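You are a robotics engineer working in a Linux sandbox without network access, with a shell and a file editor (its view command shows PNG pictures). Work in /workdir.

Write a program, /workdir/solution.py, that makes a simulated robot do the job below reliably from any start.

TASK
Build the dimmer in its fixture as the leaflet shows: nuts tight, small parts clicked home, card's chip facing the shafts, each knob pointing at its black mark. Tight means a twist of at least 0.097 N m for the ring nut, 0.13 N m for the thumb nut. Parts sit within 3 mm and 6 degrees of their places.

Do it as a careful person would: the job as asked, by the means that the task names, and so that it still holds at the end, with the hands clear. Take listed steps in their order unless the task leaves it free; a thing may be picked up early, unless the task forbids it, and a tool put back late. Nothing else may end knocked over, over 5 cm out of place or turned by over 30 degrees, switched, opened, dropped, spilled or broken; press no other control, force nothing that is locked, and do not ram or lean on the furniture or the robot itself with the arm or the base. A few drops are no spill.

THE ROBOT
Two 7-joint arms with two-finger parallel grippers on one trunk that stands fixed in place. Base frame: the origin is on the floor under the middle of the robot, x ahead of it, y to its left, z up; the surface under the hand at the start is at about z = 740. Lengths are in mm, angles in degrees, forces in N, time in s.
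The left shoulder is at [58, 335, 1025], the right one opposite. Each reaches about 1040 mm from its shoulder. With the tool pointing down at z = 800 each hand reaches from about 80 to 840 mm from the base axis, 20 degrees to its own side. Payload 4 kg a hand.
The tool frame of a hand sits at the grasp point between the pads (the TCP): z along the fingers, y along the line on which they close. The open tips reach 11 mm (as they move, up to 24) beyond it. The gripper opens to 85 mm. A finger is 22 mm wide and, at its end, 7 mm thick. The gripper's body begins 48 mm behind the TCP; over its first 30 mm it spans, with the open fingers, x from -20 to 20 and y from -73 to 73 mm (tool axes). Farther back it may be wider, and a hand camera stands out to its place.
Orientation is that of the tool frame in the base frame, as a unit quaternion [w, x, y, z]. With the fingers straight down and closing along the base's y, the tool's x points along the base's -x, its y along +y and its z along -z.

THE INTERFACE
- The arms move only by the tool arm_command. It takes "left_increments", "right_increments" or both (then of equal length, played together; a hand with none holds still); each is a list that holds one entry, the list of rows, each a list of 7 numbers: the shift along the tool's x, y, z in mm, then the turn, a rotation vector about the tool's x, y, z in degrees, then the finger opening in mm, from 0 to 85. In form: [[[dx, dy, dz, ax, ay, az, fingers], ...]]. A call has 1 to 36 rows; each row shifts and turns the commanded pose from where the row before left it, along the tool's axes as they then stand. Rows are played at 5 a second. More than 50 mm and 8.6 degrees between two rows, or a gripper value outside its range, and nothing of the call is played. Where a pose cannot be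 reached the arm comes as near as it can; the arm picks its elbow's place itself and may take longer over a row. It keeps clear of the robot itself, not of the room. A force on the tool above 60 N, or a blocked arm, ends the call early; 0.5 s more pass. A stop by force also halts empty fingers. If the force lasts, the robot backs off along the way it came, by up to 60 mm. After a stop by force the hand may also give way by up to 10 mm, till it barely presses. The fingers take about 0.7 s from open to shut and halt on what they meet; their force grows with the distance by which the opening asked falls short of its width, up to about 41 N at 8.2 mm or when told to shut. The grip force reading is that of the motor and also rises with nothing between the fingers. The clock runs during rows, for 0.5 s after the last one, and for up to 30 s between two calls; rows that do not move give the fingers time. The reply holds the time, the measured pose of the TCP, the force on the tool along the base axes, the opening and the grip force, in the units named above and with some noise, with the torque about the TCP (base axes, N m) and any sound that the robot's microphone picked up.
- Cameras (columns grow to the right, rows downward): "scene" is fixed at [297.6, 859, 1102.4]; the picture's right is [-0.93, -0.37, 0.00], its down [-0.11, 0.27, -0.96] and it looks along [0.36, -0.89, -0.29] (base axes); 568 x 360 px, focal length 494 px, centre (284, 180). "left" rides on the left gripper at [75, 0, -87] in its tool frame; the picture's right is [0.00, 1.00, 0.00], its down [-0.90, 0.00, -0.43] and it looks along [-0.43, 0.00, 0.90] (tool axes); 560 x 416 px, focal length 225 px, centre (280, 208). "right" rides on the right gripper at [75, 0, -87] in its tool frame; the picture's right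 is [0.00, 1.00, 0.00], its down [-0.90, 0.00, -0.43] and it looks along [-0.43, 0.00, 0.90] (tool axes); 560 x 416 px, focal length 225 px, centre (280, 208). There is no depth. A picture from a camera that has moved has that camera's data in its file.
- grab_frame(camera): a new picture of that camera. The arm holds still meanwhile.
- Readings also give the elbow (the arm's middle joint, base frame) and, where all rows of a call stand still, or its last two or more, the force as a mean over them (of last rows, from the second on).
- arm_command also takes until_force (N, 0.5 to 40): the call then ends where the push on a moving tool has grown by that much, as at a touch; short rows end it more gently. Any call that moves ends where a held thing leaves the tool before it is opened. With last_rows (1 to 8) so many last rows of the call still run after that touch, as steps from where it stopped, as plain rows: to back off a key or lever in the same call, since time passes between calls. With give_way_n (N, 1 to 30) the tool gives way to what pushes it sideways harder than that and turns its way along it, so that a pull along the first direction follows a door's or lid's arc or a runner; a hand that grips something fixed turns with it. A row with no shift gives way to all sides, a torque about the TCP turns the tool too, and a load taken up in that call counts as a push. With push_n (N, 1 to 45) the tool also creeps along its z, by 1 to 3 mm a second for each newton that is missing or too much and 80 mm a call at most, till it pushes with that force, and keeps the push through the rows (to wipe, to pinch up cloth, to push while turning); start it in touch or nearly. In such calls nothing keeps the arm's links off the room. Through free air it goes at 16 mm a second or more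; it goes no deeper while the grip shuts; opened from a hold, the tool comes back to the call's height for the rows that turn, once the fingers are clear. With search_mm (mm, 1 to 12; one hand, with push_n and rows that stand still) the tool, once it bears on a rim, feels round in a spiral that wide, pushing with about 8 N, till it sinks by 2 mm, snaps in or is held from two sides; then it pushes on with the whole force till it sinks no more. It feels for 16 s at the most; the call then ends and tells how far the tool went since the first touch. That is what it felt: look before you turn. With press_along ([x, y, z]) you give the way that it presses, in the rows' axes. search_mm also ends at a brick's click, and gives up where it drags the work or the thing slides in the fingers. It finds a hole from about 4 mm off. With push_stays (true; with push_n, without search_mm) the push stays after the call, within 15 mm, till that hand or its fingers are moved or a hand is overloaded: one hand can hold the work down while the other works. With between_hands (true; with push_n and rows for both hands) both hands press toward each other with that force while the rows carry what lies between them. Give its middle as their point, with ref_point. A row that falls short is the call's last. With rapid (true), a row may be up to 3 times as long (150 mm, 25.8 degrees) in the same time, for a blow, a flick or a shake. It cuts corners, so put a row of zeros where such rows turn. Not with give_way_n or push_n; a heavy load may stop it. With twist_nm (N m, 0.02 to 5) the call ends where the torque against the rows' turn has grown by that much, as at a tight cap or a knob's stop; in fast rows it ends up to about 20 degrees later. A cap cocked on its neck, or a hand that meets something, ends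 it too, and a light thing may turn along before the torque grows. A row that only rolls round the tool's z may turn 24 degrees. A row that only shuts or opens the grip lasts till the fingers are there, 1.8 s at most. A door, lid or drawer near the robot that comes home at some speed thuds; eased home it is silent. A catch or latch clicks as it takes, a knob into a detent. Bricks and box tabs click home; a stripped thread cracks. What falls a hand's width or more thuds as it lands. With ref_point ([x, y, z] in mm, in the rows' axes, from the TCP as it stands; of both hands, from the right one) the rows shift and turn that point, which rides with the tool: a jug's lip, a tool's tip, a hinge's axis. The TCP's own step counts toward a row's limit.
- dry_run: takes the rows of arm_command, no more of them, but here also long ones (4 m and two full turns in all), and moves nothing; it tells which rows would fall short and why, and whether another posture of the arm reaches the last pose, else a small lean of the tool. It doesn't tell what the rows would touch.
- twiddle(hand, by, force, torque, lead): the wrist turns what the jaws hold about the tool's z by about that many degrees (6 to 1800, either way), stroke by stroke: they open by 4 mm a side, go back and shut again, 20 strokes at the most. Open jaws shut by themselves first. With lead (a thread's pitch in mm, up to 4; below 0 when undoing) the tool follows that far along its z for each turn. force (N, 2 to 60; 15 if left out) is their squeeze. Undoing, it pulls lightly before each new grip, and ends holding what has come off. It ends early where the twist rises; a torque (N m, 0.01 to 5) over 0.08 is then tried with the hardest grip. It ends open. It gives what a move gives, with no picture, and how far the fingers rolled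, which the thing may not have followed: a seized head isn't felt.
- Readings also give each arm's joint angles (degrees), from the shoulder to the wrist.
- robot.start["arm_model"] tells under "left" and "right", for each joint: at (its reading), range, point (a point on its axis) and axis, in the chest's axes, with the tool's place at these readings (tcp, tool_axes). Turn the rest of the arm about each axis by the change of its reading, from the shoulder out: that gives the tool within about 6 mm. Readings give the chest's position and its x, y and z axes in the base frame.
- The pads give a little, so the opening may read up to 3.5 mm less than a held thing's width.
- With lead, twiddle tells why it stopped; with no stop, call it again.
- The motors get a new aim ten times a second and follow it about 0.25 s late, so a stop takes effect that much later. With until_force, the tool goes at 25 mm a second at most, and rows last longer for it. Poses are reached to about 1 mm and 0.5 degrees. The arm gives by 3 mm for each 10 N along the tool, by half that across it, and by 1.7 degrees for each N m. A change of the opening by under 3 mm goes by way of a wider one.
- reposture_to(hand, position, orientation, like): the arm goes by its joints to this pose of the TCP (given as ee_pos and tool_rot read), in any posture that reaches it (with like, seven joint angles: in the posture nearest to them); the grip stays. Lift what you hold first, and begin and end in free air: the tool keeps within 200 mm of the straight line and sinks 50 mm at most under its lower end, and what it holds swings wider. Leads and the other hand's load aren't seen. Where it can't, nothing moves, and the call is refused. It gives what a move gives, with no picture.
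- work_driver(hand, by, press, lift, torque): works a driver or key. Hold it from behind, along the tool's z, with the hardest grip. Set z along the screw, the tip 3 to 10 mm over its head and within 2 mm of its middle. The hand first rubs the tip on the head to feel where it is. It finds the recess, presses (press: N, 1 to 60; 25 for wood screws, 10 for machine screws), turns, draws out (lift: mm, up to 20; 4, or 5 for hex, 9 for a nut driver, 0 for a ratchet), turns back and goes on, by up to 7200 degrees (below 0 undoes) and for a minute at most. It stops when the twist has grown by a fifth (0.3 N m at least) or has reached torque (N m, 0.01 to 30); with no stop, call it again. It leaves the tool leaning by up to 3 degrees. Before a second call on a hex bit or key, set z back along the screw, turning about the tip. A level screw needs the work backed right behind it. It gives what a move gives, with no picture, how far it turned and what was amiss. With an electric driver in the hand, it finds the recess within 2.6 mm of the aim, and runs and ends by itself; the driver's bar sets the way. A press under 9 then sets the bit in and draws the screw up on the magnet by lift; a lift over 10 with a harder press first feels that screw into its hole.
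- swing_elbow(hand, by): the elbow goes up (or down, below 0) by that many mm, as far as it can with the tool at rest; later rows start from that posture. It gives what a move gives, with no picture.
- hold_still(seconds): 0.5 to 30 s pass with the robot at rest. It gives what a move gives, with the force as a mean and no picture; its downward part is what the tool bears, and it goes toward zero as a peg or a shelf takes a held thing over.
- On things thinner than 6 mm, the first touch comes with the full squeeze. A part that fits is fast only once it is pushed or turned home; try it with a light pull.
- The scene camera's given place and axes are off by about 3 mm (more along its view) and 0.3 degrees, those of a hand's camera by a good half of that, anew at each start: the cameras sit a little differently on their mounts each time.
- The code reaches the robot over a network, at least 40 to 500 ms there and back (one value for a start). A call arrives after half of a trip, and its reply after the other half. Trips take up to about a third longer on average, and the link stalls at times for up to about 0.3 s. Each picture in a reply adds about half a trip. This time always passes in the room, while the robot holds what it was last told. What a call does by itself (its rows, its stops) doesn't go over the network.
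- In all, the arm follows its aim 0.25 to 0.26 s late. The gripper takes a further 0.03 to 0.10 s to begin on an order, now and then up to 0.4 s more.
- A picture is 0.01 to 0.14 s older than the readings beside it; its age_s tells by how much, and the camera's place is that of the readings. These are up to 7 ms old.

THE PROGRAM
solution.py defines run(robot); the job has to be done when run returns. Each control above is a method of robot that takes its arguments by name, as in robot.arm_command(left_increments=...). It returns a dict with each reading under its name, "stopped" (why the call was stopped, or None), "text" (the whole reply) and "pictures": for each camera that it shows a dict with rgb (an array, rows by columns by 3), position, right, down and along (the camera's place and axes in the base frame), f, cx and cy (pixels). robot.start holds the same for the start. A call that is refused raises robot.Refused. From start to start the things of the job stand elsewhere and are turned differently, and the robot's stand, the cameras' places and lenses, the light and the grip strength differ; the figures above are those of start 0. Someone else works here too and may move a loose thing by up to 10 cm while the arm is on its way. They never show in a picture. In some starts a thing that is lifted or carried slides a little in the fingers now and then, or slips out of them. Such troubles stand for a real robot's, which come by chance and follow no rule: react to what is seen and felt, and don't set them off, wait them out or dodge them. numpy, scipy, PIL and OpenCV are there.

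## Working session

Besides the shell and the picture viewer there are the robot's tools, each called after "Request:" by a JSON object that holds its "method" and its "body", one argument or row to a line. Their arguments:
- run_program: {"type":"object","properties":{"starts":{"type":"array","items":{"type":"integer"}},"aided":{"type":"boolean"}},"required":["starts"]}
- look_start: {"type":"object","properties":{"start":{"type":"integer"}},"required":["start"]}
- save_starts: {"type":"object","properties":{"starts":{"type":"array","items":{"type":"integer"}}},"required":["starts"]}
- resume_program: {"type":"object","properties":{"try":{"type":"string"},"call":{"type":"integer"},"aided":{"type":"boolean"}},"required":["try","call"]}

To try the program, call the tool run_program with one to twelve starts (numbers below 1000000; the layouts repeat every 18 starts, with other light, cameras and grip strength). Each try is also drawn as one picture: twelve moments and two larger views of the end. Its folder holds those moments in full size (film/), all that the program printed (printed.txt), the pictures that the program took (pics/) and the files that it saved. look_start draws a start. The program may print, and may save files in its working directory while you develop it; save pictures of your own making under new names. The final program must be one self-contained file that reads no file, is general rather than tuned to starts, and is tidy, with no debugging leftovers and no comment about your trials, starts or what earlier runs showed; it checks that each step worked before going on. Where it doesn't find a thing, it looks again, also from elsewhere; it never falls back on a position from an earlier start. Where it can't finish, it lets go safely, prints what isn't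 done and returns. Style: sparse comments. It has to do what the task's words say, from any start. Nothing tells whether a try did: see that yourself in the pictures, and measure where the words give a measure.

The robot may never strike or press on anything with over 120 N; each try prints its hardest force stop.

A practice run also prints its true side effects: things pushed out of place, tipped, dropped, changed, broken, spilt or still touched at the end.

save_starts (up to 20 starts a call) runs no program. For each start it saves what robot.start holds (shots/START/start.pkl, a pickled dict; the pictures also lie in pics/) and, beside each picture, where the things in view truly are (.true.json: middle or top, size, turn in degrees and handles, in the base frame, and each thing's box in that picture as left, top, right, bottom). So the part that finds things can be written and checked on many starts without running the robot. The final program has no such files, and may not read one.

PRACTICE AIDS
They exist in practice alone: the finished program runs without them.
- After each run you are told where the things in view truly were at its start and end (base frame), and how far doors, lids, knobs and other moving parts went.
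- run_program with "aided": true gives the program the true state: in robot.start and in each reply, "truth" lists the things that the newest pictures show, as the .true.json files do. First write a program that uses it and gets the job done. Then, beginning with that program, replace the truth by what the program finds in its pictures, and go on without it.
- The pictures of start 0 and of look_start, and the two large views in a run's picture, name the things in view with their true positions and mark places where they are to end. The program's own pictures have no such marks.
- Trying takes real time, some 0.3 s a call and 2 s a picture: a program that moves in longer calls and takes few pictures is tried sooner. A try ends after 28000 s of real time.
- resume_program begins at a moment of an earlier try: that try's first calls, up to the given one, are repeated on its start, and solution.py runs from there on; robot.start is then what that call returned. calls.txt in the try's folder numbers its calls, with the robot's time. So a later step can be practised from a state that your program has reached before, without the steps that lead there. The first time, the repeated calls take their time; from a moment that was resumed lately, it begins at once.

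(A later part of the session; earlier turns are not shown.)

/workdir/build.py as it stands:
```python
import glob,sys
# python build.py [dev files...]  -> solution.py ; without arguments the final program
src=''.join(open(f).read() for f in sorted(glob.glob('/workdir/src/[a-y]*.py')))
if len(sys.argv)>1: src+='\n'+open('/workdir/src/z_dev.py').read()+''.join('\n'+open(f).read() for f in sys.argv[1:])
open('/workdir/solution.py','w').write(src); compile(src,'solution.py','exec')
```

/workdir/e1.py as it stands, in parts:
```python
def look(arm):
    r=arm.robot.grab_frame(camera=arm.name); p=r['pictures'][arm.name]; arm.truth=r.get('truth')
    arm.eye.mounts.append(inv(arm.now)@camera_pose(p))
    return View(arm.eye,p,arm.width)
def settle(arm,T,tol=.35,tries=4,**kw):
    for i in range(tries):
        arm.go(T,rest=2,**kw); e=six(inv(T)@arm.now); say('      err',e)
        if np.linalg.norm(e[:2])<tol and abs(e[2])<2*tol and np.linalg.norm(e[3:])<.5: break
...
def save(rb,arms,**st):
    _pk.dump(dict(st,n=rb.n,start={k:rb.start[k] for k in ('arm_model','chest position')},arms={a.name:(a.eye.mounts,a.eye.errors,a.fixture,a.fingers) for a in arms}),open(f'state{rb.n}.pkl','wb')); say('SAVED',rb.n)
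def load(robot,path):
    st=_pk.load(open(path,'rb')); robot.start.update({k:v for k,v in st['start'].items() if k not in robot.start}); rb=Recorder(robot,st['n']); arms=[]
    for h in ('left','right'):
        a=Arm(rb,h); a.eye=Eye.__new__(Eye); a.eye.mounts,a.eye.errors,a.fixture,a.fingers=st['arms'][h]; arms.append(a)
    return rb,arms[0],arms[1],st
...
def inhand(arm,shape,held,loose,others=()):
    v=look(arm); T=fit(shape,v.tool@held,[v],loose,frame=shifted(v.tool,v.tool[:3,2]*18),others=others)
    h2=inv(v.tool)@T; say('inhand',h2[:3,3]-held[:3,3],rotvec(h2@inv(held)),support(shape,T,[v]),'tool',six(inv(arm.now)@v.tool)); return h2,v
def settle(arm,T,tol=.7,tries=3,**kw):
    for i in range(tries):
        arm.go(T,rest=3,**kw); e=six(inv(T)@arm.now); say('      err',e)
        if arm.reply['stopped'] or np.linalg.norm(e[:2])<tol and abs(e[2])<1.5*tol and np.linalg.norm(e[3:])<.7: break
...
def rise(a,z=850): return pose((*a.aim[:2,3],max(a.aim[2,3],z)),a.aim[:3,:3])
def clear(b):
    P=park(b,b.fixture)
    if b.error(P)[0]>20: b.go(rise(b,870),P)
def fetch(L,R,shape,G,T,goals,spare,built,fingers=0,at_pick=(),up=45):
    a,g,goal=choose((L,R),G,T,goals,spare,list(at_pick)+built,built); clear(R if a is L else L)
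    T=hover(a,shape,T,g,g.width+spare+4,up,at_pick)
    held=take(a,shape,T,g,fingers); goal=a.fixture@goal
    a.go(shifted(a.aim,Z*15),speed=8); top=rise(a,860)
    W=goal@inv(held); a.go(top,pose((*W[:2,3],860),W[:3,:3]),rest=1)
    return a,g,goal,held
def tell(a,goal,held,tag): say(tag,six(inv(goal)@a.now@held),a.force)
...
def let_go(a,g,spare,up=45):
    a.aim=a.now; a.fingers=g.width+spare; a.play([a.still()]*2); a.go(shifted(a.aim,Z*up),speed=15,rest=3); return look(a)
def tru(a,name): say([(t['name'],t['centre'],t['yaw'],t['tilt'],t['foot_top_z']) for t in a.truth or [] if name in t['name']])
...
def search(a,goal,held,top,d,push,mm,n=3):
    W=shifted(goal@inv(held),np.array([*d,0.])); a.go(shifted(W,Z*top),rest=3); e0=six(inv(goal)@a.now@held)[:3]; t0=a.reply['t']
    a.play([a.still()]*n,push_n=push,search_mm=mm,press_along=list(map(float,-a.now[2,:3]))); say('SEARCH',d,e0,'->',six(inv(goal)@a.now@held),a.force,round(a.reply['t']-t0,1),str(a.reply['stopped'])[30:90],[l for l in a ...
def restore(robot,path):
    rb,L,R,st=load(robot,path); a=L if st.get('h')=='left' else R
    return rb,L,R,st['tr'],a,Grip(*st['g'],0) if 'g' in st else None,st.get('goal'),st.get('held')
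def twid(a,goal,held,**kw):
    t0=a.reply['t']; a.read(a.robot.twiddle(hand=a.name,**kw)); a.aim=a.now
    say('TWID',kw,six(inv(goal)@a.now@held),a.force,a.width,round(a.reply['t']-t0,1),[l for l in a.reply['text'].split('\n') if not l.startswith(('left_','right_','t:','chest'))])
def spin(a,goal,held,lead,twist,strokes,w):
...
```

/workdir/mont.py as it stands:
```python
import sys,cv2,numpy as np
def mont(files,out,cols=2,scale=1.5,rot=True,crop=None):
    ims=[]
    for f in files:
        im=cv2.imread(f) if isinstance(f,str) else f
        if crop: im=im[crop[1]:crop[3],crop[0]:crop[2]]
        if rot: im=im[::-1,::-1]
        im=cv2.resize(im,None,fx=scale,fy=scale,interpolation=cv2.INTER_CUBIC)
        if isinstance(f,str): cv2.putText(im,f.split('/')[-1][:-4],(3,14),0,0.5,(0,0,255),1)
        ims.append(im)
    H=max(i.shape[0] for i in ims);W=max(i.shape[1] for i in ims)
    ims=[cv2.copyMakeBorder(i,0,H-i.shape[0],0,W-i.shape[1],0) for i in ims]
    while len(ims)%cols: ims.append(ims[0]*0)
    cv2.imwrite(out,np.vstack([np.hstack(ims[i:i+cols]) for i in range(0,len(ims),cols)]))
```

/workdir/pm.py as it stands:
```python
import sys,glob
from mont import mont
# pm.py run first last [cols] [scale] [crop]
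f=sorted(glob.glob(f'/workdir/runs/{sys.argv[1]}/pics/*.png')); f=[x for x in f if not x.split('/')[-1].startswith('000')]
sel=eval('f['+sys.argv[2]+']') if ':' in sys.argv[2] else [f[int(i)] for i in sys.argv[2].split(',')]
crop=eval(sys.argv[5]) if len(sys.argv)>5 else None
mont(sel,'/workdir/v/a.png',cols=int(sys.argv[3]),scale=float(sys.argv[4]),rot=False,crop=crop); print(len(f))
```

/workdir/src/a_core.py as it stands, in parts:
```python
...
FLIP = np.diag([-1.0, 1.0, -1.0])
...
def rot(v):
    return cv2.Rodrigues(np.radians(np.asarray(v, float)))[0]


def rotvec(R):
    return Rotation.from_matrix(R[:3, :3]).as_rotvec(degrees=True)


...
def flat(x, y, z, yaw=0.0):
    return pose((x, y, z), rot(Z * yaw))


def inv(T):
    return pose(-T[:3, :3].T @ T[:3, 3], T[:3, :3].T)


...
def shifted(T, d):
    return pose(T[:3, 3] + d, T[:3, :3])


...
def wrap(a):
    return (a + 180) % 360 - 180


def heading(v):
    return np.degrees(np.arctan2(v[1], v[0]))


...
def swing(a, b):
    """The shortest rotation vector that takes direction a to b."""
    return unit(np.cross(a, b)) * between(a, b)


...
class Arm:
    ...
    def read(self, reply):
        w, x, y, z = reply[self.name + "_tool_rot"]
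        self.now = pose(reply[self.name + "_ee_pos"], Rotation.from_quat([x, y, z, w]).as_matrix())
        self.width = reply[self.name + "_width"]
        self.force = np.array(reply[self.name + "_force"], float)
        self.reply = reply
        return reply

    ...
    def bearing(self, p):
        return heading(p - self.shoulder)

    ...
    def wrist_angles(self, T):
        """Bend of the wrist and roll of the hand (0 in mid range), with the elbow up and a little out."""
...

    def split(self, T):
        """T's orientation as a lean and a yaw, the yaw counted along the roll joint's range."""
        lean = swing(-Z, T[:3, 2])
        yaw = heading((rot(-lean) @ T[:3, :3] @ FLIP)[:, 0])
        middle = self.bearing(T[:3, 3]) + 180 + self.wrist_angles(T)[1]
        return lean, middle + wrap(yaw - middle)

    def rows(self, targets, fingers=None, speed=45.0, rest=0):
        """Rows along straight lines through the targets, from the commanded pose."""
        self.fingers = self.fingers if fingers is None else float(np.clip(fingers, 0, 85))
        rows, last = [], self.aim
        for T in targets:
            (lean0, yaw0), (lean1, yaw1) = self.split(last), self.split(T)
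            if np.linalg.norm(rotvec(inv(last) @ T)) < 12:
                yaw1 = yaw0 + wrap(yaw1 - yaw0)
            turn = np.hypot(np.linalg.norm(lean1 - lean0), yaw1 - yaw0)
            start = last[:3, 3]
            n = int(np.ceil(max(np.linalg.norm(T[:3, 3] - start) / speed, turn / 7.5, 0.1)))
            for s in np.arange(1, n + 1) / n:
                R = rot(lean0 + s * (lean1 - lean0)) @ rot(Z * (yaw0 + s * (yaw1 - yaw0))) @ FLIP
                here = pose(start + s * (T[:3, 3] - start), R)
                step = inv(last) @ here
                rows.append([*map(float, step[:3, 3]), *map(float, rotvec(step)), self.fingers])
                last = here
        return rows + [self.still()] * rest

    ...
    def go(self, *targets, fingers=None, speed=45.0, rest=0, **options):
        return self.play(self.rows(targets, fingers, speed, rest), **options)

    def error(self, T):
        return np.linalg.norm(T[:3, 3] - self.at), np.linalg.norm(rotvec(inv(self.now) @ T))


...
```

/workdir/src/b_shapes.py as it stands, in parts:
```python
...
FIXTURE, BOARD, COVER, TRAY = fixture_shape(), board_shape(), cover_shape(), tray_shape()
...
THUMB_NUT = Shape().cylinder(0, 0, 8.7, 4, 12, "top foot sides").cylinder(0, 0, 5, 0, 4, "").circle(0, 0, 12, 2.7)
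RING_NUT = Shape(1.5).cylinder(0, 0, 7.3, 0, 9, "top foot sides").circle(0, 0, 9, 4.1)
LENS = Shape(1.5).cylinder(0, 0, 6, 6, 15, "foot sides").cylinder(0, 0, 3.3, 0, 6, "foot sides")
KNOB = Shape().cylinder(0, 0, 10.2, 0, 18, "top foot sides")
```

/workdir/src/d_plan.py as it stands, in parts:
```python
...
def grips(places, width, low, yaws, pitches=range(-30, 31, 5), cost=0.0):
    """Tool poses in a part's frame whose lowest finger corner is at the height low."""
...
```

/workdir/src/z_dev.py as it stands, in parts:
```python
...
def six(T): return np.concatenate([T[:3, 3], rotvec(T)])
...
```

View /workdir/v/a.png

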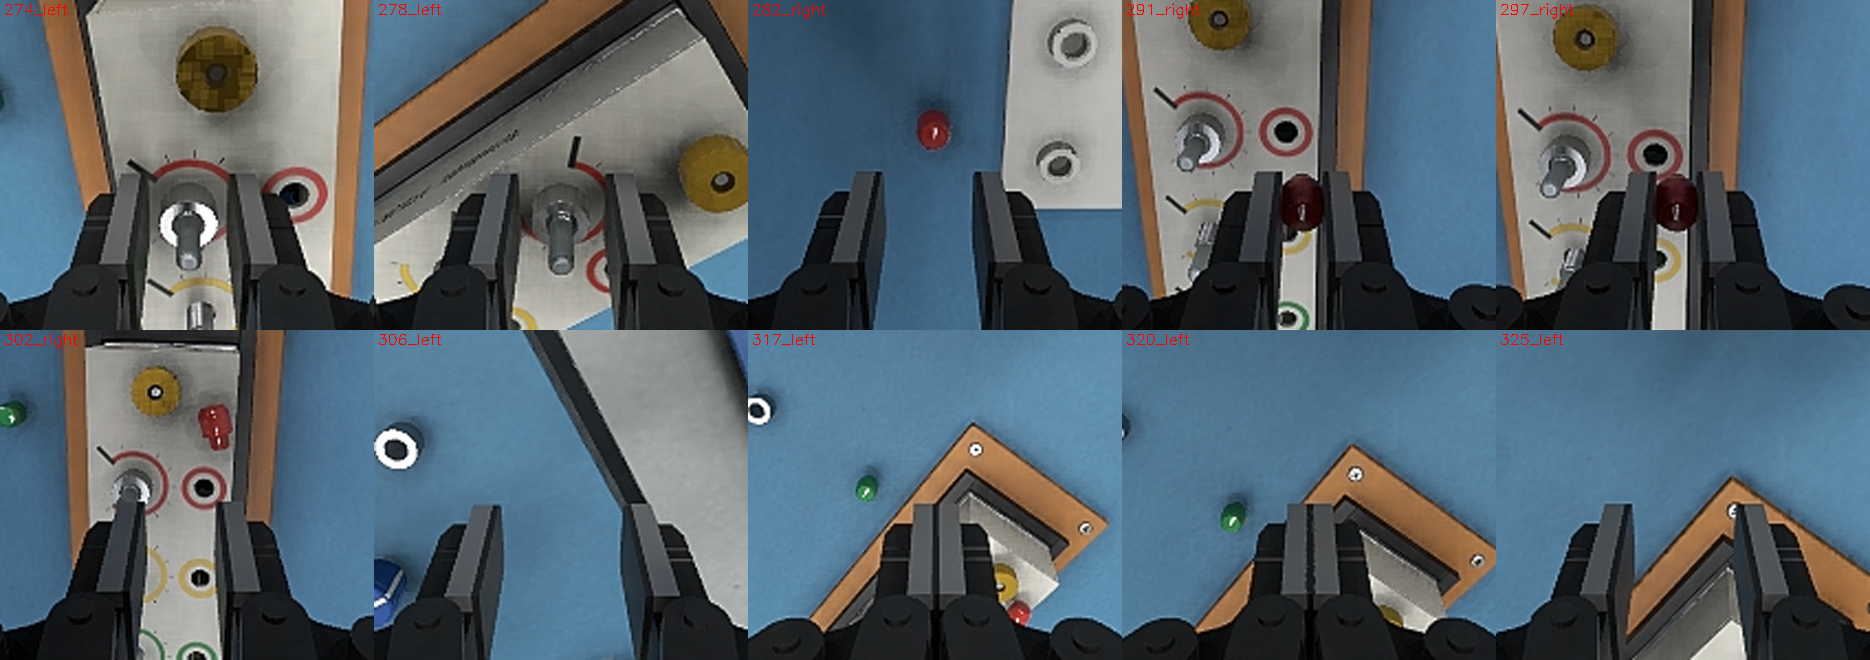

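```bash
cd /workdir && grep -a "twi " runs/012_start12/out.txt | cut -c1-400; grep -a -A60 "SAVED 229" runs/012_start12/out.txt | grep -a "#24[2-9]\|#25[0-9]" | cut -c1-330; python - <<'EOF'
import pickle
f=open('/workdir/runs/012_start12/calls.pkl','rb'); n=185
while 1:
    try: name,kw,r=pickle.load(f)
    except EOFError: break
    if n in (186,188,227,245): print(r['text'][-900:] if n!=245 else r['text'][:420]); print(list(r.keys())[-8:])
    if n in (205,206,208,209,226,227,229,230,252,253,254): print(n,r.get('left_joint angles'),r.get('left_elbow'))
    n+= name!='start' or 1
EOF
```

```text
   #186 twi hand=left by=1080 lead=1.0 torque=0.2 t=480.9 [589.8, 139.6, 814.1] F[0.2, 0.1, -0.2] w27.6 g0.1 | fingers rolled: 900.0 | strokes: 6
   #188 twi hand=left by=60 lead=1.0 torque=0.2 t=494.5 [590.0, 139.5, 814.2] F[0.0, -0.4, -0.7] w26.4 g0.1 | fingers rolled: 60.0 | strokes: 1
   #227 twi hand=left by=360 lead=1.0 torque=0.15 t=623.0 [579.8, 101.3, 808.0] F[-0.9, -0.2, 0.5] w22.7 g0.0 | fingers rolled: 360.0 | strokes: 3
   #242 arm r4 t=651.3 [615.7, 96.9, 838.4] F[1.2, -9.7, 21.2] w12.1 g40.7 | stops so far: 1, the hardest at 60 N
   #243 arm r4 t=653.0 [615.8, 96.9, 838.5] F[2.4, -10.5, 21.1] w12.1 g40.6 | stops so far: 1, the hardest at 60 N
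   #244 arm r4 t=654.6 [615.8, 96.9, 838.5] F[1.2, -10.0, 21.6] w12.1 g40.7 | stops so far: 1, the hardest at 60 N
   #245 arm r8 until_force=3 t=656.4 [616.7, 97.4, 837.2] F[-0.6, -0.4, -0.7] w12.1 g40.6 STOP row 5: force (hand on the other arm) [line] | stops so far: 1, the hardest at 60 N
   #246 gra camera=right pic15
   #247 arm r4 t=658.7 [616.2, 97.8, 837.7] F[0.3, 0.8, 0.1] w12.1 g40.8 | stops so far: 1, the hardest at 60 N
   #248 arm r3 push_n=15 search_mm=2 press_along=[-0.09325072188400481, 0.010968439001426272, 0.9955822398044192] t=665.5 [608.1, 106.6, 828.8] F[-0.8, -0.4, 1.3] w12.1 g40.6 STOP row 3: it sank and bears again, or is held from two sides [meas] | the right tool went since the first touch: [-8.9, 7.5, -5.0] | stops so far: 1, the
   #249 arm r2 t=667.0 [607.8, 106.6, 828.3] F[-0.6, -0.4, 0.0] w18.4 g0.1 | stops so far: 1, the hardest at 60 N
   #250 arm r6 t=669.0 [607.1, 106.9, 871.9] F[-0.7, -0.9, 0.2] w18.4 g0.1 | stops so far: 1, the hardest at 60 N
   #251 gra camera=right pic16
   #252 arm r12 t=673.1 [470.1, -359.5, 901.3] F[-0.6, 0.1, 0.2] w18.4 g0.1 | stops so far: 1, the hardest at 60 N
   #253 arm l36 t=680.1 [627.7, 431.8, 814.3] F[-0.3, 0.4, 0.8] w31.2 g0.0 | stops so far: 1, the hardest at 60 N
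   #254 arm l1 t=681.1 [627.9, 432.0, 814.7] F[1.0, -0.4, 1.0] w31.2 g0.0 | stops so far: 1, the hardest at 60 N
   #255 gra camera=left pic17
   #256 arm l24 t=683.1 [627.8, 432.0, 814.6] F[-0.4, 0.4, -0.1] w31.2 g0.1 | stops so far: 1, the hardest at 60 N
   #257 arm l20 t=684.1 [627.8, 431.9, 814.6] F[0.2, 0.2, -0.6] w31.2 g0.1 | stops so far: 1, the hardest at 60 N
   #258 arm l20 t=685.2 [627.9, 431.9, 814.6] F[0.6, 0.1, -0.5] w31.2 g0.0 | stops so far: 1, the hardest at 60 N
   #259 arm l2 t=686.9 [627.9, 431.9, 814.6] F[0.9, 0.3, 0.0] w0.2 g32.6 | stops so far: 1, the hardest at 60 N
t: 480.9
left_ee_pos: [589.8, 139.6, 814.1]
left_tool_rot: [-0.004, 0.262, 0.965, 0.004]
left_force: [0.2, 0.1, -0.2]
left_mean force: [0.12, -0.06, -0.04]
left_wrist_torque: [-0.01, -0.03, 0.0]
left_width: 27.6
left_grasp_force: 0.1
left_joint angles: [-3.1, 57.3, -47.2, 77.0, 43.4, 64.9, 160.9]
left_elbow: [410.0, 357.2, 1257.1]
right_ee_pos: [467.6, -357.2, 901.5]
right_tool_rot: [-0.001, 0.996, 0.084, -0.001]
right_force: [-0.1, 0.3, 0.5]
right_mean force: [0.22, -0.1, -0.15]
right_wrist_torque: [-0.01, 0.0, -0.02]
right_width: 68.1
right_grasp_force: 0.0
right_joint angles: [-0.6, 23.3, 4.6, 106.3, -2.4, 50.6, 16.0]
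right_elbow: [224.9, -335.6, 1410.1]
chest position: [0.1, -0.1, 1024.7]
chest axes: [[1.0, 0.0, 0.0], [0.0, 1.0, 0.0], [0.0, 0.0, 1.0]]
fingers rolled: 900.0
strokes: 6
['right_joint angles', 'right_elbow', 'chest position', 'chest axes', 'fingers rolled', 'strokes', 'truth', 'pictures']
t: 494.5
left_ee_pos: [590.0, 139.5, 814.2]
left_tool_rot: [-0.004, 0.252, 0.968, 0.006]
left_force: [0.0, -0.4, -0.7]
left_mean force: [-0.11, 0.07, -0.1]
left_wrist_torque: [0.0, 0.02, 0.0]
left_width: 26.4
left_grasp_force: 0.1
left_joint angles: [-2.8, 57.0, -46.6, 77.0, 43.0, 64.7, 159.9]
left_elbow: [409.8, 352.6, 1257.0]
right_ee_pos: [467.6, -357.2, 901.5]
right_tool_rot: [-0.001, 0.996, 0.084, -0.001]
right_force: [0.1, -0.5, -0.2]
right_mean force: [-0.04, -0.18, 0.07]
right_wrist_torque: [0.01, 0.02, -0.03]
right_width: 68.1
right_grasp_force: 0.1
right_joint angles: [-0.6, 23.3, 4.6, 106.3, -2.4, 50.6, 16.0]
right_elbow: [224.9, -335.6, 1410.1]
chest position: [0.1, -0.1, 1024.7]
chest axes: [[1.0, 0.0, 0.0], [0.0, 1.0, 0.0], [0.0, 0.0, 1.0]]
fingers rolled: 60.0
strokes: 1
['right_joint angles', 'right_elbow', 'chest position', 'chest axes', 'fingers rolled', 'strokes', 'truth', 'pictures']
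205 [-2.4, 61.4, -56.9, 76.4, 52.1, 69.3, 132.6] [427.0, 356.2, 1233.6]
206 [52.1, 59.1, 58.6, 78.9, -51.0, 69.9, -74.0] [290.4, 47.4, 1236.4]
208 [-2.1, 61.2, -56.3, 76.5, 51.8, 68.9, 87.3] [421.0, 349.2, 1235.6]
209 [53.8, 61.1, 63.2, 79.7, -55.1, 71.9, -71.5] [286.6, 34.1, 1224.7]
226 [20.3, 48.8, -6.7, 77.7, 6.7, 53.8, 6.5] [357.5, 224.0, 1305.3]
t: 623.0
left_ee_pos: [579.8, 101.3, 808.0]
left_tool_rot: [0.001, 0.301, 0.954, 0.001]
left_force: [-0.9, -0.2, 0.5]
left_mean force: [0.18, -0.25, 0.16]
left_wrist_torque: [0.02, 0.02, 0.02]
left_width: 22.7
left_grasp_force: 0.0
left_joint angles: [1.0, 57.8, -46.8, 76.9, 43.7, 63.7, 161.6]
left_elbow: [412.4, 328.7, 1254.4]
right_ee_pos: [467.6, -357.3, 901.5]
right_tool_rot: [-0.001, 0.996, 0.084, -0.001]
right_force: [0.1, 0.2, -0.1]
right_mean force: [0.02, -0.13, 0.32]
right_wrist_torque: [-0.01, 0.01, 0.02]
right_width: 68.1
right_grasp_force: 0.0
right_joint angles: [-0.7, 23.3, 4.6, 106.3, -2.4, 50.6, 16.0]
right_elbow: [224.9, -335.6, 1410.1]
chest position: [0.1, -0.1, 1024.7]
chest axes: [[1.0, 0.0, 0.0], [0.0, 1.0, 0.0], [0.0, 0.0, 1.0]]
fingers rolled: 360.0
strokes: 3
['right_joint angles', 'right_elbow', 'chest position', 'chest axes', 'fingers rolled', 'strokes', 'truth', 'pictures']
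227 [1.0, 57.8, -46.8, 76.9, 43.7, 63.7, 161.6] [412.4, 328.7, 1254.4]
229 [0.4, 54.4, -48.7, 74.7, 41.2, 68.7, 163.5] [398.8, 337.1, 1273.7]
230 [-14.2, 83.9, -108.9, 83.3, 85.9, 109.6, 175.5] [460.3, 445.5, 1074.2]
t: 656.4
left_ee_pos: [555.3, 181.6, 862.4]
left_tool_rot: [-0.002, 0.534, 0.845, -0.024]
left_force: [0.1, -0.2, -0.6]
left_wrist_torque: [0.03, 0.02, 0.01]
left_width: 23.7
left_grasp_force: 0.1
left_joint angles: [-17.2, 85.8, -109.0, 84.5, 85.0, 107.9, 175.3]
left_elbow: [458.2, 467.8, 1062.7]
right_ee_pos: [616.7, 97.4, 837.2]
right_tool_rot: [-0.037, 0.704, 0.709, 0.029]
right_force: [-0.6, -0.4, -0.7]
right_wr
['right_elbow', "right joints allow a turn about the tool's z of", 'chest position', 'chest axes', 'stops so far', 'stopped in row 5 (right hand)', 'truth', 'pictures']
252 [-16.3, 85.5, -108.0, 83.3, 84.9, 108.6, 175.5] [459.3, 461.7, 1063.2]
253 [-37.4, 89.9, -106.8, 70.2, 93.5, 107.4, 175.3] [387.4, 595.9, 1032.9]
254 [-37.4, 89.8, -106.7, 70.2, 93.5, 107.4, 175.2] [387.4, 595.9, 1032.9]
```

View /workdir/runs/012_start12/film.png

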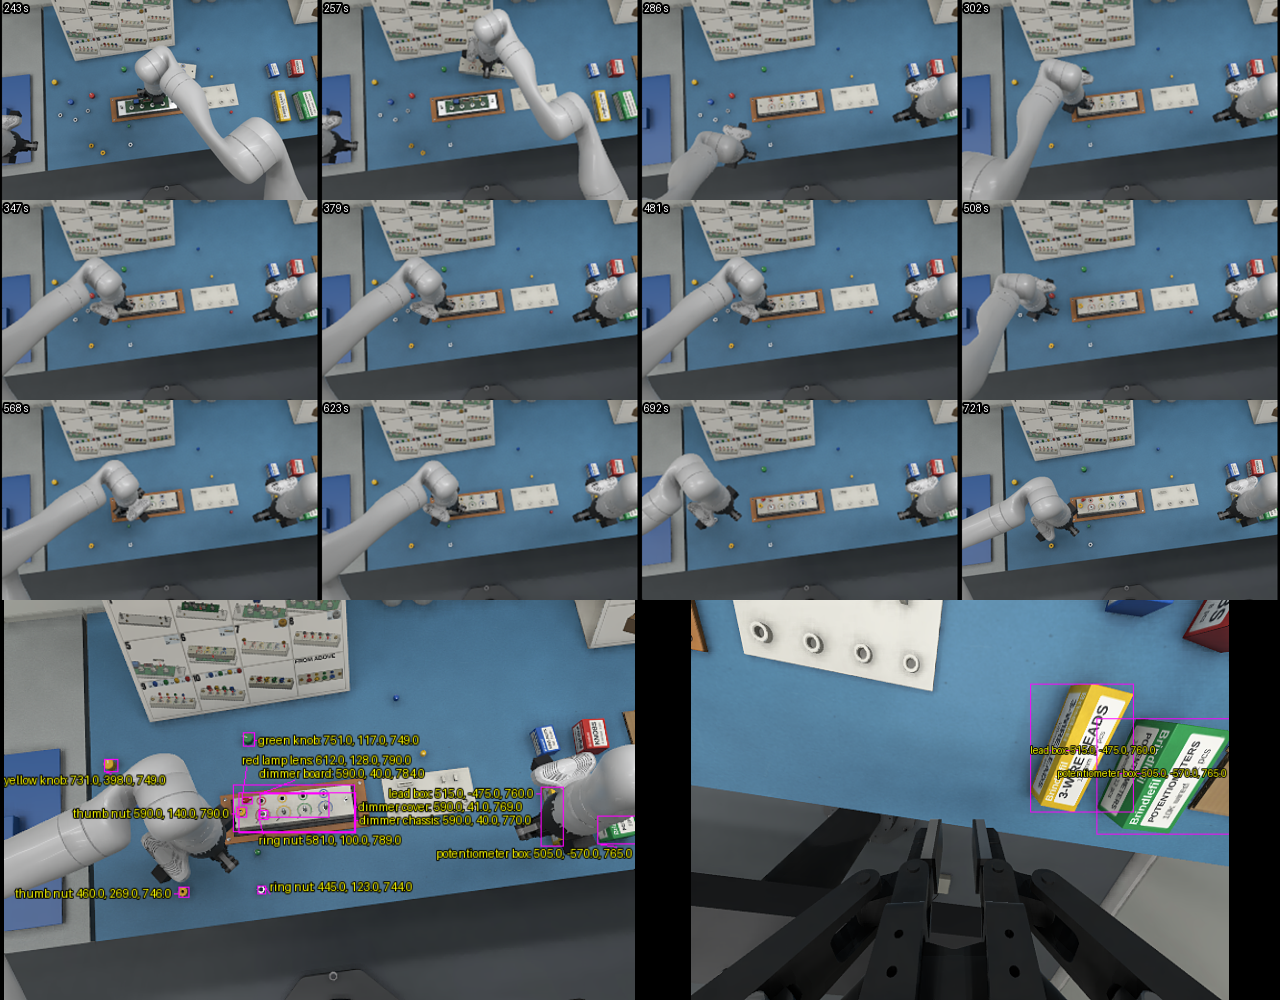

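```bash
cd /workdir; ls -l --time-style=full-iso runs/012_start12/out.txt runs/012_start12/state*.pkl runs/011_start12/state*.pkl| cut -c30-; cat > t2.py <<'EOF'
from lib import *
def calls(run):
    f=open(f'/workdir/runs/{run}/calls.pkl','rb')
    while 1:
        try: yield pickle.load(f)
        except EOFError: return
class Rb: pass
rb=Rb(); rb.start=next(calls('006_start12'))[2]
A={h:Arm(rb,h) for h in('left','right')}
for h in A:
  seen=set(); D=[]
  for run in ('006_start12','008_start12','011_start12','012_start12','006_start16'):
    for name,kw,r in calls(run):
        if isinstance(r,dict) and h+'_ee_pos' in r:
            a=A[h]; a.read(r); q=r[h+'_joint angles']; k=tuple(np.round(np.array(q)/15))
            if k in seen: continue
            seen.add(k); b,roll=a.wrist_angles(a.now); D.append((q[2],q[4],q[5],q[6],b,roll,wrap(roll+q[6]),wrap(roll-q[6]),*(r.get(h+" joints allow a turn about the tool's z of") or (0,0))))
  print(h); print(np.array(sorted(D,key=lambda d:d[3])).round(0))
EOF
python t2.py
```

```text
0 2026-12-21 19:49:08.480617865 +0000 runs/011_start12/state155.pkl
8 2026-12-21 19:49:16.932618300 +0000 runs/011_start12/state159.pkl
7 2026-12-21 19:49:42.353336907 +0000 runs/011_start12/state174.pkl
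7 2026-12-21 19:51:42.404206941 +0000 runs/011_start12/state185.pkl
4 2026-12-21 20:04:07.925436635 +0000 runs/012_start12/out.txt
6 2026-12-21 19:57:59.756755500 +0000 runs/012_start12/state190.pkl
8 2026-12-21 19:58:22.324646391 +0000 runs/012_start12/state202.pkl
9 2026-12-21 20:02:47.100660029 +0000 runs/012_start12/state229.pkl
1 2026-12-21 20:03:13.494997819 +0000 runs/012_start12/state244.pkl
1 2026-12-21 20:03:29.037730233 +0000 runs/012_start12/state251.pkl
9 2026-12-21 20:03:50.588663299 +0000 runs/012_start12/state266.pkl
1 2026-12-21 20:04:07.925436635 +0000 runs/012_start12/state273.pkl
left
[[  57.  -50.   68.  -97.   55.  143.   45. -120.  340.  -80.]
 [  55.  -48.   68.  -75.   55.  119.   44. -165.  320. -110.]
 [  59.  -51.   70.  -74.   56.  119.   45. -167.  320. -110.]
 [  63.  -55.   72.  -72.   55.  120.   48. -169.  320. -110.]
 [   5.   -4.   76.  -37.   77.   44.    8.   81.  230. -150.]
 [  11.   -1.   46.  -36.   50.   54.   19.   90.  250. -180.]
 [   3.   -6.   82.  -35.   82.   41.    6.   76.  230. -150.]
 [   2.   -2.   65.  -30.   66.   39.    9.   68.  230. -170.]
 [   2.   -2.   60.  -29.   61.   39.   10.   69.  240. -170.]
 [   2.   -2.   59.  -29.   59.   40.   10.   69.  240. -170.]
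 [   7.    3.   39.  -29.   42.   49.   20.   78.  250. -200.]
 [   2.   -2.   76.   -7.   76.   13.    6.   19.  200. -180.]
 [  -3.    4.   26.    2.   28.   19.   21.   17.  230. -250.]
 [   2.   -1.   65.    5.   66.    3.    7.   -2.  190. -200.]
 [  -6.    5.   60.    7.   61.   -0.    6.   -7.  200. -220.]
 [  -6.    6.   33.    9.   35.    6.   14.   -3.  230. -250.]
 [   7.   -4.   50.   15.   51.    2.   17.  -13.  230. -250.]
 [  -5.    4.   50.   21.   51.  -13.    8.  -34.  190. -240.]
 [  -4.    2.   51.   23.   52.  -11.   11.  -34.  210. -260.]
 [ -15.   13.   69.   49.   69.  -49.   -0.  -98.  140. -250.]
 [ -21.   17.   62.   52.   61.  -55.   -3. -107.  140. -270.]
 [ -59.   55.   70.   86.   55. -111.  -25.  164.  100. -330.]
 [ -56.   52.   69.   87.   55. -111.  -23.  162.   90. -330.]
 [ -53.   49.   67.   88.   55. -110.  -22.  161.   90. -330.]
 [ -19.   68.   29.   92.   28.  -92.    0.  176.   90. -360.]
 [ -14.   55.   35.   97.   36.  -96.    2.  167.   80. -360.]
 [ -33.   23.   63.  132.   60. -139.   -7.   89.   70. -360.]
 [ -57.   52.   69.  133.   55. -156.  -24.   71.   50. -360.]
 [ -34.   30.   75.  134.   72. -142.   -8.   85.   50. -340.]
 [ -42.   36.   70.  135.   65. -148.  -13.   77.   50. -360.]
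 [ -45.   31.   63.  135.   58. -150.  -15.   75.   60. -360.]
 [ -38.   19.   74.  145.   72. -152.   -7.   64.    0.    0.]
 [ -58.   19.   85.  153.   83. -163.   -9.   44.    0.    0.]
 [ -91.   79.   91.  160.   46.  157.  -43.   -3.   10. -360.]
 [ -48.   44.   65.  160.   56. -180.  -19.   20.    0.    0.]
 [ -97.   73.   98.  161.   57.  155.  -44.   -6.   10. -360.]
 [ -48.   41.   70.  162.   61. -179.  -18.   19.   20. -360.]
 [ -99.   71.  100.  163.   62.  154.  -43.   -8.   10. -360.]
 [ -99.   73.  102.  166.   64.  154.  -41.  -12.   10. -360.]
 [-107.   94.  107.  175.   61.  150.  -34.  -25.    0. -350.]
 [-109.   86.  110.  176.   58.  143.  -42.  -33.    0. -360.]]
right
[[   1.    9.   45.  -41.   48.  -54.  -95.  -13.  180. -250.]
 [  -1.    0.   79.  -37.   79.  -42.  -79.   -5.  150. -230.]
 [  -0.    9.   38.  -33.   41.  -47.  -80.  -15.  200. -250.]
 [   1.   -1.   70.  -31.   71.  -38.  -69.   -7.  160. -230.]
 [   1.   -1.   64.  -31.   65.  -39.  -69.   -8.  170. -230.]
 [   2.   -2.   49.  -11.   50.  -24.  -36.  -13.  200. -230.]
 [  -0.    0.   54.   -5.   55.  -16.  -21.  -11.  210. -220.]
 [  -6.    3.   50.   11.   51.    0.   11.  -11.  250. -230.]
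 [   5.   -2.   50.   16.   51.   -0.   16.  -17.  250. -230.]
 [  -8.    4.   52.   24.   53.   14.   38.   -9.  260. -210.]
 [ -13.   15.   31.   30.   32.   23.   53.   -7.  280. -190.]
 [ -14.   14.   33.   31.   34.   25.   56.   -6.  280. -190.]
 [ -16.   13.   38.   33.   39.   28.   61.   -5.  280. -190.]
 [ -24.   21.   68.   46.   67.   50.   96.    5.  260. -150.]
 [ -21.   18.   76.   48.   75.   50.   97.    2.  250. -140.]
 [ -13.   12.   65.   49.   65.   49.   97.   -0.  250. -140.]
 [ -14.   12.   72.   49.   72.   49.   99.   -0.  250. -140.]
 [ -27.   23.   62.   50.   60.   56.  107.    6.  280. -150.]
 [ -15.   11.   79.   51.   79.   51.  102.    0.  240. -130.]
 [ -11.   11.   82.   51.   83.   51.  102.   -0.  230. -130.]
 [ -11.   11.   88.   51.   88.   51.  102.   -0.  230. -120.]
 [ -19.    6.   76.   54.   76.   55.  109.    2.  240. -130.]
 [ -20.   20.   54.   60.   53.   63.  122.    3.  280. -140.]
 [ -22.   20.   59.   62.   58.   65.  127.    4.  290. -130.]
 [ -15.   14.   43.   72.   43.   68.  140.   -4.  310. -150.]
 [ -15.   17.   37.   74.   38.   71.  145.   -3.  320. -140.]
 [ -24.   73.   30.   90.   27.   92. -178.    2.  360.  -90.]
 [ -23.   66.   38.   91.   35.   93. -176.    2.  360.  -90.]
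 [ -45.   32.   65.  127.   60.  141.  -92.   14.  360.  -70.]
 [ -43.   38.   76.  131.   71.  143.  -86.   12.  340.  -50.]
 [ -52.   36.   65.  133.   57.  151.  -76.   19.  360.  -60.]
 [ -48.   41.   71.  133.   63.  149.  -78.   17.  360.  -50.]
 [ -53.   26.   80.  142.   76.  154.  -64.   13.    0.    0.]
 [ -64.   27.   86.  143.   82.  158.  -58.   15.    0.    0.]]
```

```bash
cd /workdir
python - <<'EOF'
s=open('/workdir/src/a_core.py').read()
old=s[s.index("    def split(self"):s.index("    def rows(self")]
new='''    def split(self, T, winding=0.0):
        """T's orientation as a lean and a yaw, the yaw counted along the roll joint's range."""
        lean = swing(-Z, T[:3, 2])
        yaw = heading((rot(-lean) @ T[:3, :3] @ FLIP)[:, 0])
        middle = self.bearing(T[:3, 3]) + 180 + winding + wrap(self.wrist_angles(T)[1] - winding)
        return lean, middle + wrap(yaw - middle)

'''
s=s.replace(old,new)
s=s.replace('''        rows, last = [], self.aim
        for T in targets:
            (lean0, yaw0), (lean1, yaw1) = self.split(last), self.split(T)
            if np.linalg.norm(rotvec(inv(last) @ T)) < 12:
''','''        rows, last = [], self.aim
        lean1, yaw1 = self.split(last, self.winding)
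        for T in targets:
            lean0, yaw0, (lean1, yaw1) = lean1, yaw1, self.split(T)
            if np.linalg.norm(rotvec(inv(last) @ T)) < 12 and np.linalg.norm(T[:2, 3] - last[:2, 3]) < 30:
''')
s=s.replace('''        self.width = reply''','''        self.winding = -self.side * reply[self.name + "_joint angles"][6]
        self.width = reply''')
open('/workdir/src/a_core.py','w').write(s)
s=open('/workdir/e1.py').read()
s=s.replace("def load(robot,path):\n    st=_pk.load(open(path,'rb'));","def load(robot,path,n=None):\n    st=_pk.load(open(path,'rb')); st['n']=n or st['n'];").replace("def restore(robot,path):\n    rb,L,R,st=load(robot,path)","def restore(robot,path,n=None):\n    rb,L,R,st=load(robot,path,n)")
s=s.replace("    if b.error(P)[0]>20: b.go(rise(b,870),P)","    if b.error(P)[0]>20: b.go(rise(b,870),P,rest=1); assert b.error(P)[0]<10")
s=s.replace("a.width,round(a.reply['t']-t0,1),[","a.width,round(a.reply['t']-t0,1),a.reply['stopped'],a.reply[a.name+'_joint angles'],[")
open('/workdir/e1.py','w').write(s)
EOF
cat > e4.py <<'EOF'
def run(robot):
    rb,L,R,tr,a,g,goal,held=restore(robot,'/workdir/runs/012_start12/state202.pkl',229); F=L.fixture
    built=[(FIXTURE,F),(BOARD,F@flat(0,0,20)),(COVER,F@flat(0,0,14))]
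    for shape,at,low,w,tq,name in ((RING_NUT,(-10,60,44),2.5,14.6,.15,'ring'),(THUMB_NUT,(0,100,44),4.5,17.4,.2,'thumb')):
        g=grips([(0,0)],w,low,[250],[0])[0]; goal=F@flat(*at); held=inv(g.tool)
        a.go(shifted(goal@g.tool,Z*45),fingers=w+8); settle(a,shifted(goal@g.tool,Z*8),1,1); settle(a,goal@g.tool)
        for k in range(2): twid(a,goal,held,by=720,lead=.75,torque=tq); look(a); tru(a,name)
        a.fingers=w+8; a.go(shifted(a.aim,Z*45),speed=15)
    save(rb,(L,R),tr=tr)
    G=grips([(0,0)],12,7,range(0,360,15),[0])
    a,g,goal,held=fetch(L,R,LENS,G,flat(519,-282,740),[flat(18,60,38,y) for y in range(0,360,15)],7,built)
    settle(a,shifted(goal@inv(held),Z*25)); inhand(a,LENS,held,(2,2,0,0,0,0))
    settle(a,shifted(goal@inv(held),Z*9)); save(rb,(L,R),tr=tr,held=held,goal=goal,g=(g.tool,g.width),h=a.name)
    a.go(shifted(goal@inv(held),-Z*3),speed=1.5,until_force=3); tell(a,goal,held,'down'); look(a); tru(a,'red lamp')
    search(a,goal,held,six(inv(goal)@a.now@held)[2]+.5,(0,0),15,2)
    let_go(a,g,6); tru(a,'red lamp'); save(rb,(L,R),tr=tr)
    G=grips([(0,0)],20.4,8,range(0,360,15),[0])
    a,g,goal,held=fetch(L,R,KNOB,G,flat(656,254,740,162),[flat(-10,60,54,135)],7,built)
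    settle(a,shifted(goal@inv(held),Z*28)); inhand(a,KNOB,held,(2,2,0,0,0,0))
    settle(a,shifted(goal@inv(held),Z*18)); save(rb,(L,R),tr=tr,held=held,goal=goal,g=(g.tool,g.width),h=a.name)
    a.go(shifted(goal@inv(held),-Z*3),speed=1.5,until_force=3); tell(a,goal,held,'down'); look(a); tru(a,'red knob')
    search(a,goal,held,six(inv(goal)@a.now@held)[2]+.5,(0,0),15,2)
    let_go(a,g,6); tru(a,'red knob'); save(rb,(L,R),tr=tr)
EOF
python build.py e1.py e4.py
```

```text
(no output)
```

Request:
{"method": "resume_program", "body": {
  "try": "012_start12",
  "call": 229,
  "aided": true
}}

```text
start 12: the program ran to its end; ended at 808 s after 55 calls; force stops 0; side effects: none; picture: runs/013_start12/film.png
truly, at the start (base frame, mm): dimmer board middle [742.0, 259.0, 764.0], turned -90.0 degrees; dimmer cover middle [725.0, -58.0, 755.0], turned -105.0 degrees; blue relay middle [466.0, -266.0, 749.0], turned -36.0 degrees; red driver card middle [614.0, -185.0, 753.0], turned -90.0 degrees; ceramic fuse middle [614.0, -275.0, 755.0], turned -90.0 degrees; ring nut middle [594.0, 382.0, 744.0], turned -144.0 degrees; red knob middle [656.0, 254.0, 749.0], turned 162.0 degrees; red lamp lens middle [519.0, -282.0, 749.0], turned 134.0 degrees; ring nut middle [597.0, 274.0, 744.0], turned -61.0 degrees; yellow knob middle [731.0, 398.0, 749.0], turned 144.0 degrees; yellow lamp lens middle [673.0, -232.0, 749.0], turned -4.0 degrees; ring nut middle [568.0, 325.0, 744.0], turned -76.0 degrees; green knob middle [751.0, 117.0, 749.0], turned -156.0 degrees; green lamp lens middle [516.0, 121.0, 749.0], turned 127.0 degrees; ring nut middle [445.0, 123.0, 744.0], turned 101.0 degrees; blue knob middle [641.0, 338.0, 749.0], turned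 -132.0 degrees
truly, at the end (base frame, mm): dimmer board middle [590.0, 40.0, 785.0], turned -90.0 degrees; dimmer cover middle [590.0, 40.0, 769.0], turned -90.0 degrees; ring nut middle [594.0, 382.0, 744.0], turned -144.0 degrees; red knob middle [580.0, 100.0, 804.0], turned 143.0 degrees; red lamp lens middle [608.0, 100.0, 787.0], turned 135.0 degrees; yellow knob middle [731.0, 398.0, 749.0], turned 144.0 degrees; ring nut middle [568.0, 325.0, 744.0], turned -76.0 degrees; green knob middle [751.0, 117.0, 749.0], turned -156.0 degrees; green lamp lens middle [516.0, 121.0, 749.0], turned 127.0 degrees; ring nut middle [445.0, 123.0, 744.0], turned 101.0 degrees; blue knob middle [641.0, 338.0, 749.0], turned -132.0 degrees; thumb nut middle [590.0, 140.0, 790.0], turned 110.0 degrees; thumb nut middle [460.0, 269.0, 746.0], turned -143.0 degrees; dimmer chassis middle [590.0, 40.0, 770.0], turned -90.0 degrees; lead box middle [515.0, -475.0, 760.0], turned -2.0 degrees; potentiometer box middle [505.0, -570.0, 765.0], turned 3.0 degrees
```

```bash
cd /workdir; grep -av "^   #\|^      err" runs/013_start12/out.txt | sed "s/^.*\(('ring nut', \[5[89][0-9].0, 10[0-9][^)]*\)).*/\1/" | cut -c1-430; grep -a "heard\|twist_nm.*STOP" runs/013_start12/out.txt | cut -c1-300;  python pm.py 013_start12 -10: 5 2.2 "(195,150,365,300)"
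```

```text
TWID {'by': 720, 'lead': 0.75, 'torque': 0.15} [ 0.11 -0.7   0.07  0.16 -0.29 18.4 ] [-0.1  0.3  0.3] 22.9 13.2 the twist at the wrist rose to the torque asked for [33.0, 48.7, 16.7, 78.2, -14.8, 55.2, -101.5] ['fingers rolled: 31.0', 'strokes: 2', 'stopped: the twist at the wrist rose to the torque asked for']
('ring nut', [580.0, 100.0, 789.0], -97.0, 0, [784.0, 793.0]
TWID {'by': 720, 'lead': 0.75, 'torque': 0.15} [ 0.25 -0.47 -0.03  0.23 -0.38 13.94] [-0.8 -0.7 -0.2] 22.9 11.6 the twist at the wrist rose to the torque asked for [32.5, 48.5, 15.7, 78.4, -13.9, 54.7, -97.7] ['fingers rolled: 2.0', 'strokes: 2', 'stopped: the twist at the wrist rose to the torque asked for']
('ring nut', [580.0, 100.0, 789.0], -97.0, 0, [784.0, 793.0]
TWID {'by': 720, 'lead': 0.75, 'torque': 0.2} [  -0.41   -0.7     0.62   -0.28    0.1  -121.85] [0.7 0.8 0.2] 27.9 17.2 the twist at the wrist rose to the torque asked for [10.0, 49.2, -17.7, 78.2, 16.1, 55.3, 20.7] ['fingers rolled: 170.0', 'strokes: 3', 'stopped: the twist at the wrist rose to the torque asked for']
[('thumb nut', [590.0, 140.0, 790.0], 113.0, 0, [784.0, 796.0]), ('thumb nut', [460.0, 269.0, 746.0], -143.0, 0, [740.0, 752.0])]
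TWID {'by': 720, 'lead': 0.75, 'torque': 0.2} [  -0.23   -0.87    0.62   -0.09    0.07 -127.13] [ 0.  -0.7  0.5] 26.3 11.8 the twist at the wrist rose to the torque asked for [9.6, 49.3, -18.8, 78.2, 17.3, 55.4, 25.0] ['fingers rolled: 1.0', 'strokes: 2', 'stopped: the twist at the wrist rose to the torque asked for']
[('thumb nut', [590.0, 140.0, 790.0], 110.0, 0, [784.0, 796.0]), ('thumb nut', [460.0, 269.0, 746.0], -143.0, 0, [740.0, 752.0])]
SAVED 246
plan 15.1 right yaw 270 270 w 12 pitch 0.0
hover [ 1.19 -0.43 -0.    0.    0.   -2.38] 0.5 (np.float64(0.7811604302231289), 27)
took 11.8 [-0.16  0.32 -0.01 -0.08 -0.08 -0.11]
inhand [-0.23  0.23  0.  ] [-0. -0.  0.] (np.float64(0.6396460495564531), 13) tool [-0.21  0.55 -0.29 -0.05  0.04 -0.05]
SAVED 259
down [-1.31  0.45 -0.6  -0.06  0.3  -0.17] [-2.4 -1.2 -1.4]
[('red lamp lens', [608.0, 100.0, 787.0], 135.0, 0, [778.0, 796.0])]
SEARCH (0, 0) [-0.86  0.4  -0.6 ] -> [-0.52  0.36 -0.6  -0.22  0.13 -1.15] [-3.6 -6.9  7.1] 17.5  ['the right tool went since the first touch: [0.1, 0.2, 0.0]']
[('red lamp lens', [608.0, 100.0, 787.0], 135.0, 0, [778.0, 796.0])]
SAVED 266
plan 0.1 left yaw 177 150 w 20.4 pitch 0.0
hover [-0.07 -0.72 -0.    0.   -0.   -9.34] 0.53 (np.float64(0.7719801703497446), 65)
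took 21.0 [-0.21  0.42  0.55 -0.01 -0.11  0.18]
inhand [-0.34 -0.19  0.  ] [ 0.  0. -0.] (np.float64(0.46847742585968793), 45) tool [-0.19 -0.16 -0.32 -0.04  0.02  0.07]
SAVED 277
down [-0.07  0.08  1.22  0.09 -0.06 -0.1 ] [ 2.5 -1.5  0.3]
[('red knob', [580.0, 100.0, 804.0], 143.0, 0, [795.0, 813.0])]
SEARCH (0, 0) [-0.09  0.18  1.22] -> [-0.35  0.11  0.72  0.27  0.31  0.12] [-2.9 -3.9  7.1] 17.5  ['the left tool went since the first touch: [0.1, 0.0, -0.4]']
[('red knob', [580.0, 100.0, 804.0], 143.0, 0, [795.0, 813.0])]
SAVED 284
   #260 arm r8 until_force=3 t=735.6 [607.7, 100.2, 809.1] F[-2.4, -1.2, -1.4] w11.7 g40.6 STOP row 8: force [line] | heard: snap
   #278 arm l14 until_force=3 t=784.0 [580.0, 100.6, 827.1] F[2.5, -1.5, 0.3] w21.0 g41.0 STOP row 14: force [line] | heard: snap
12
```

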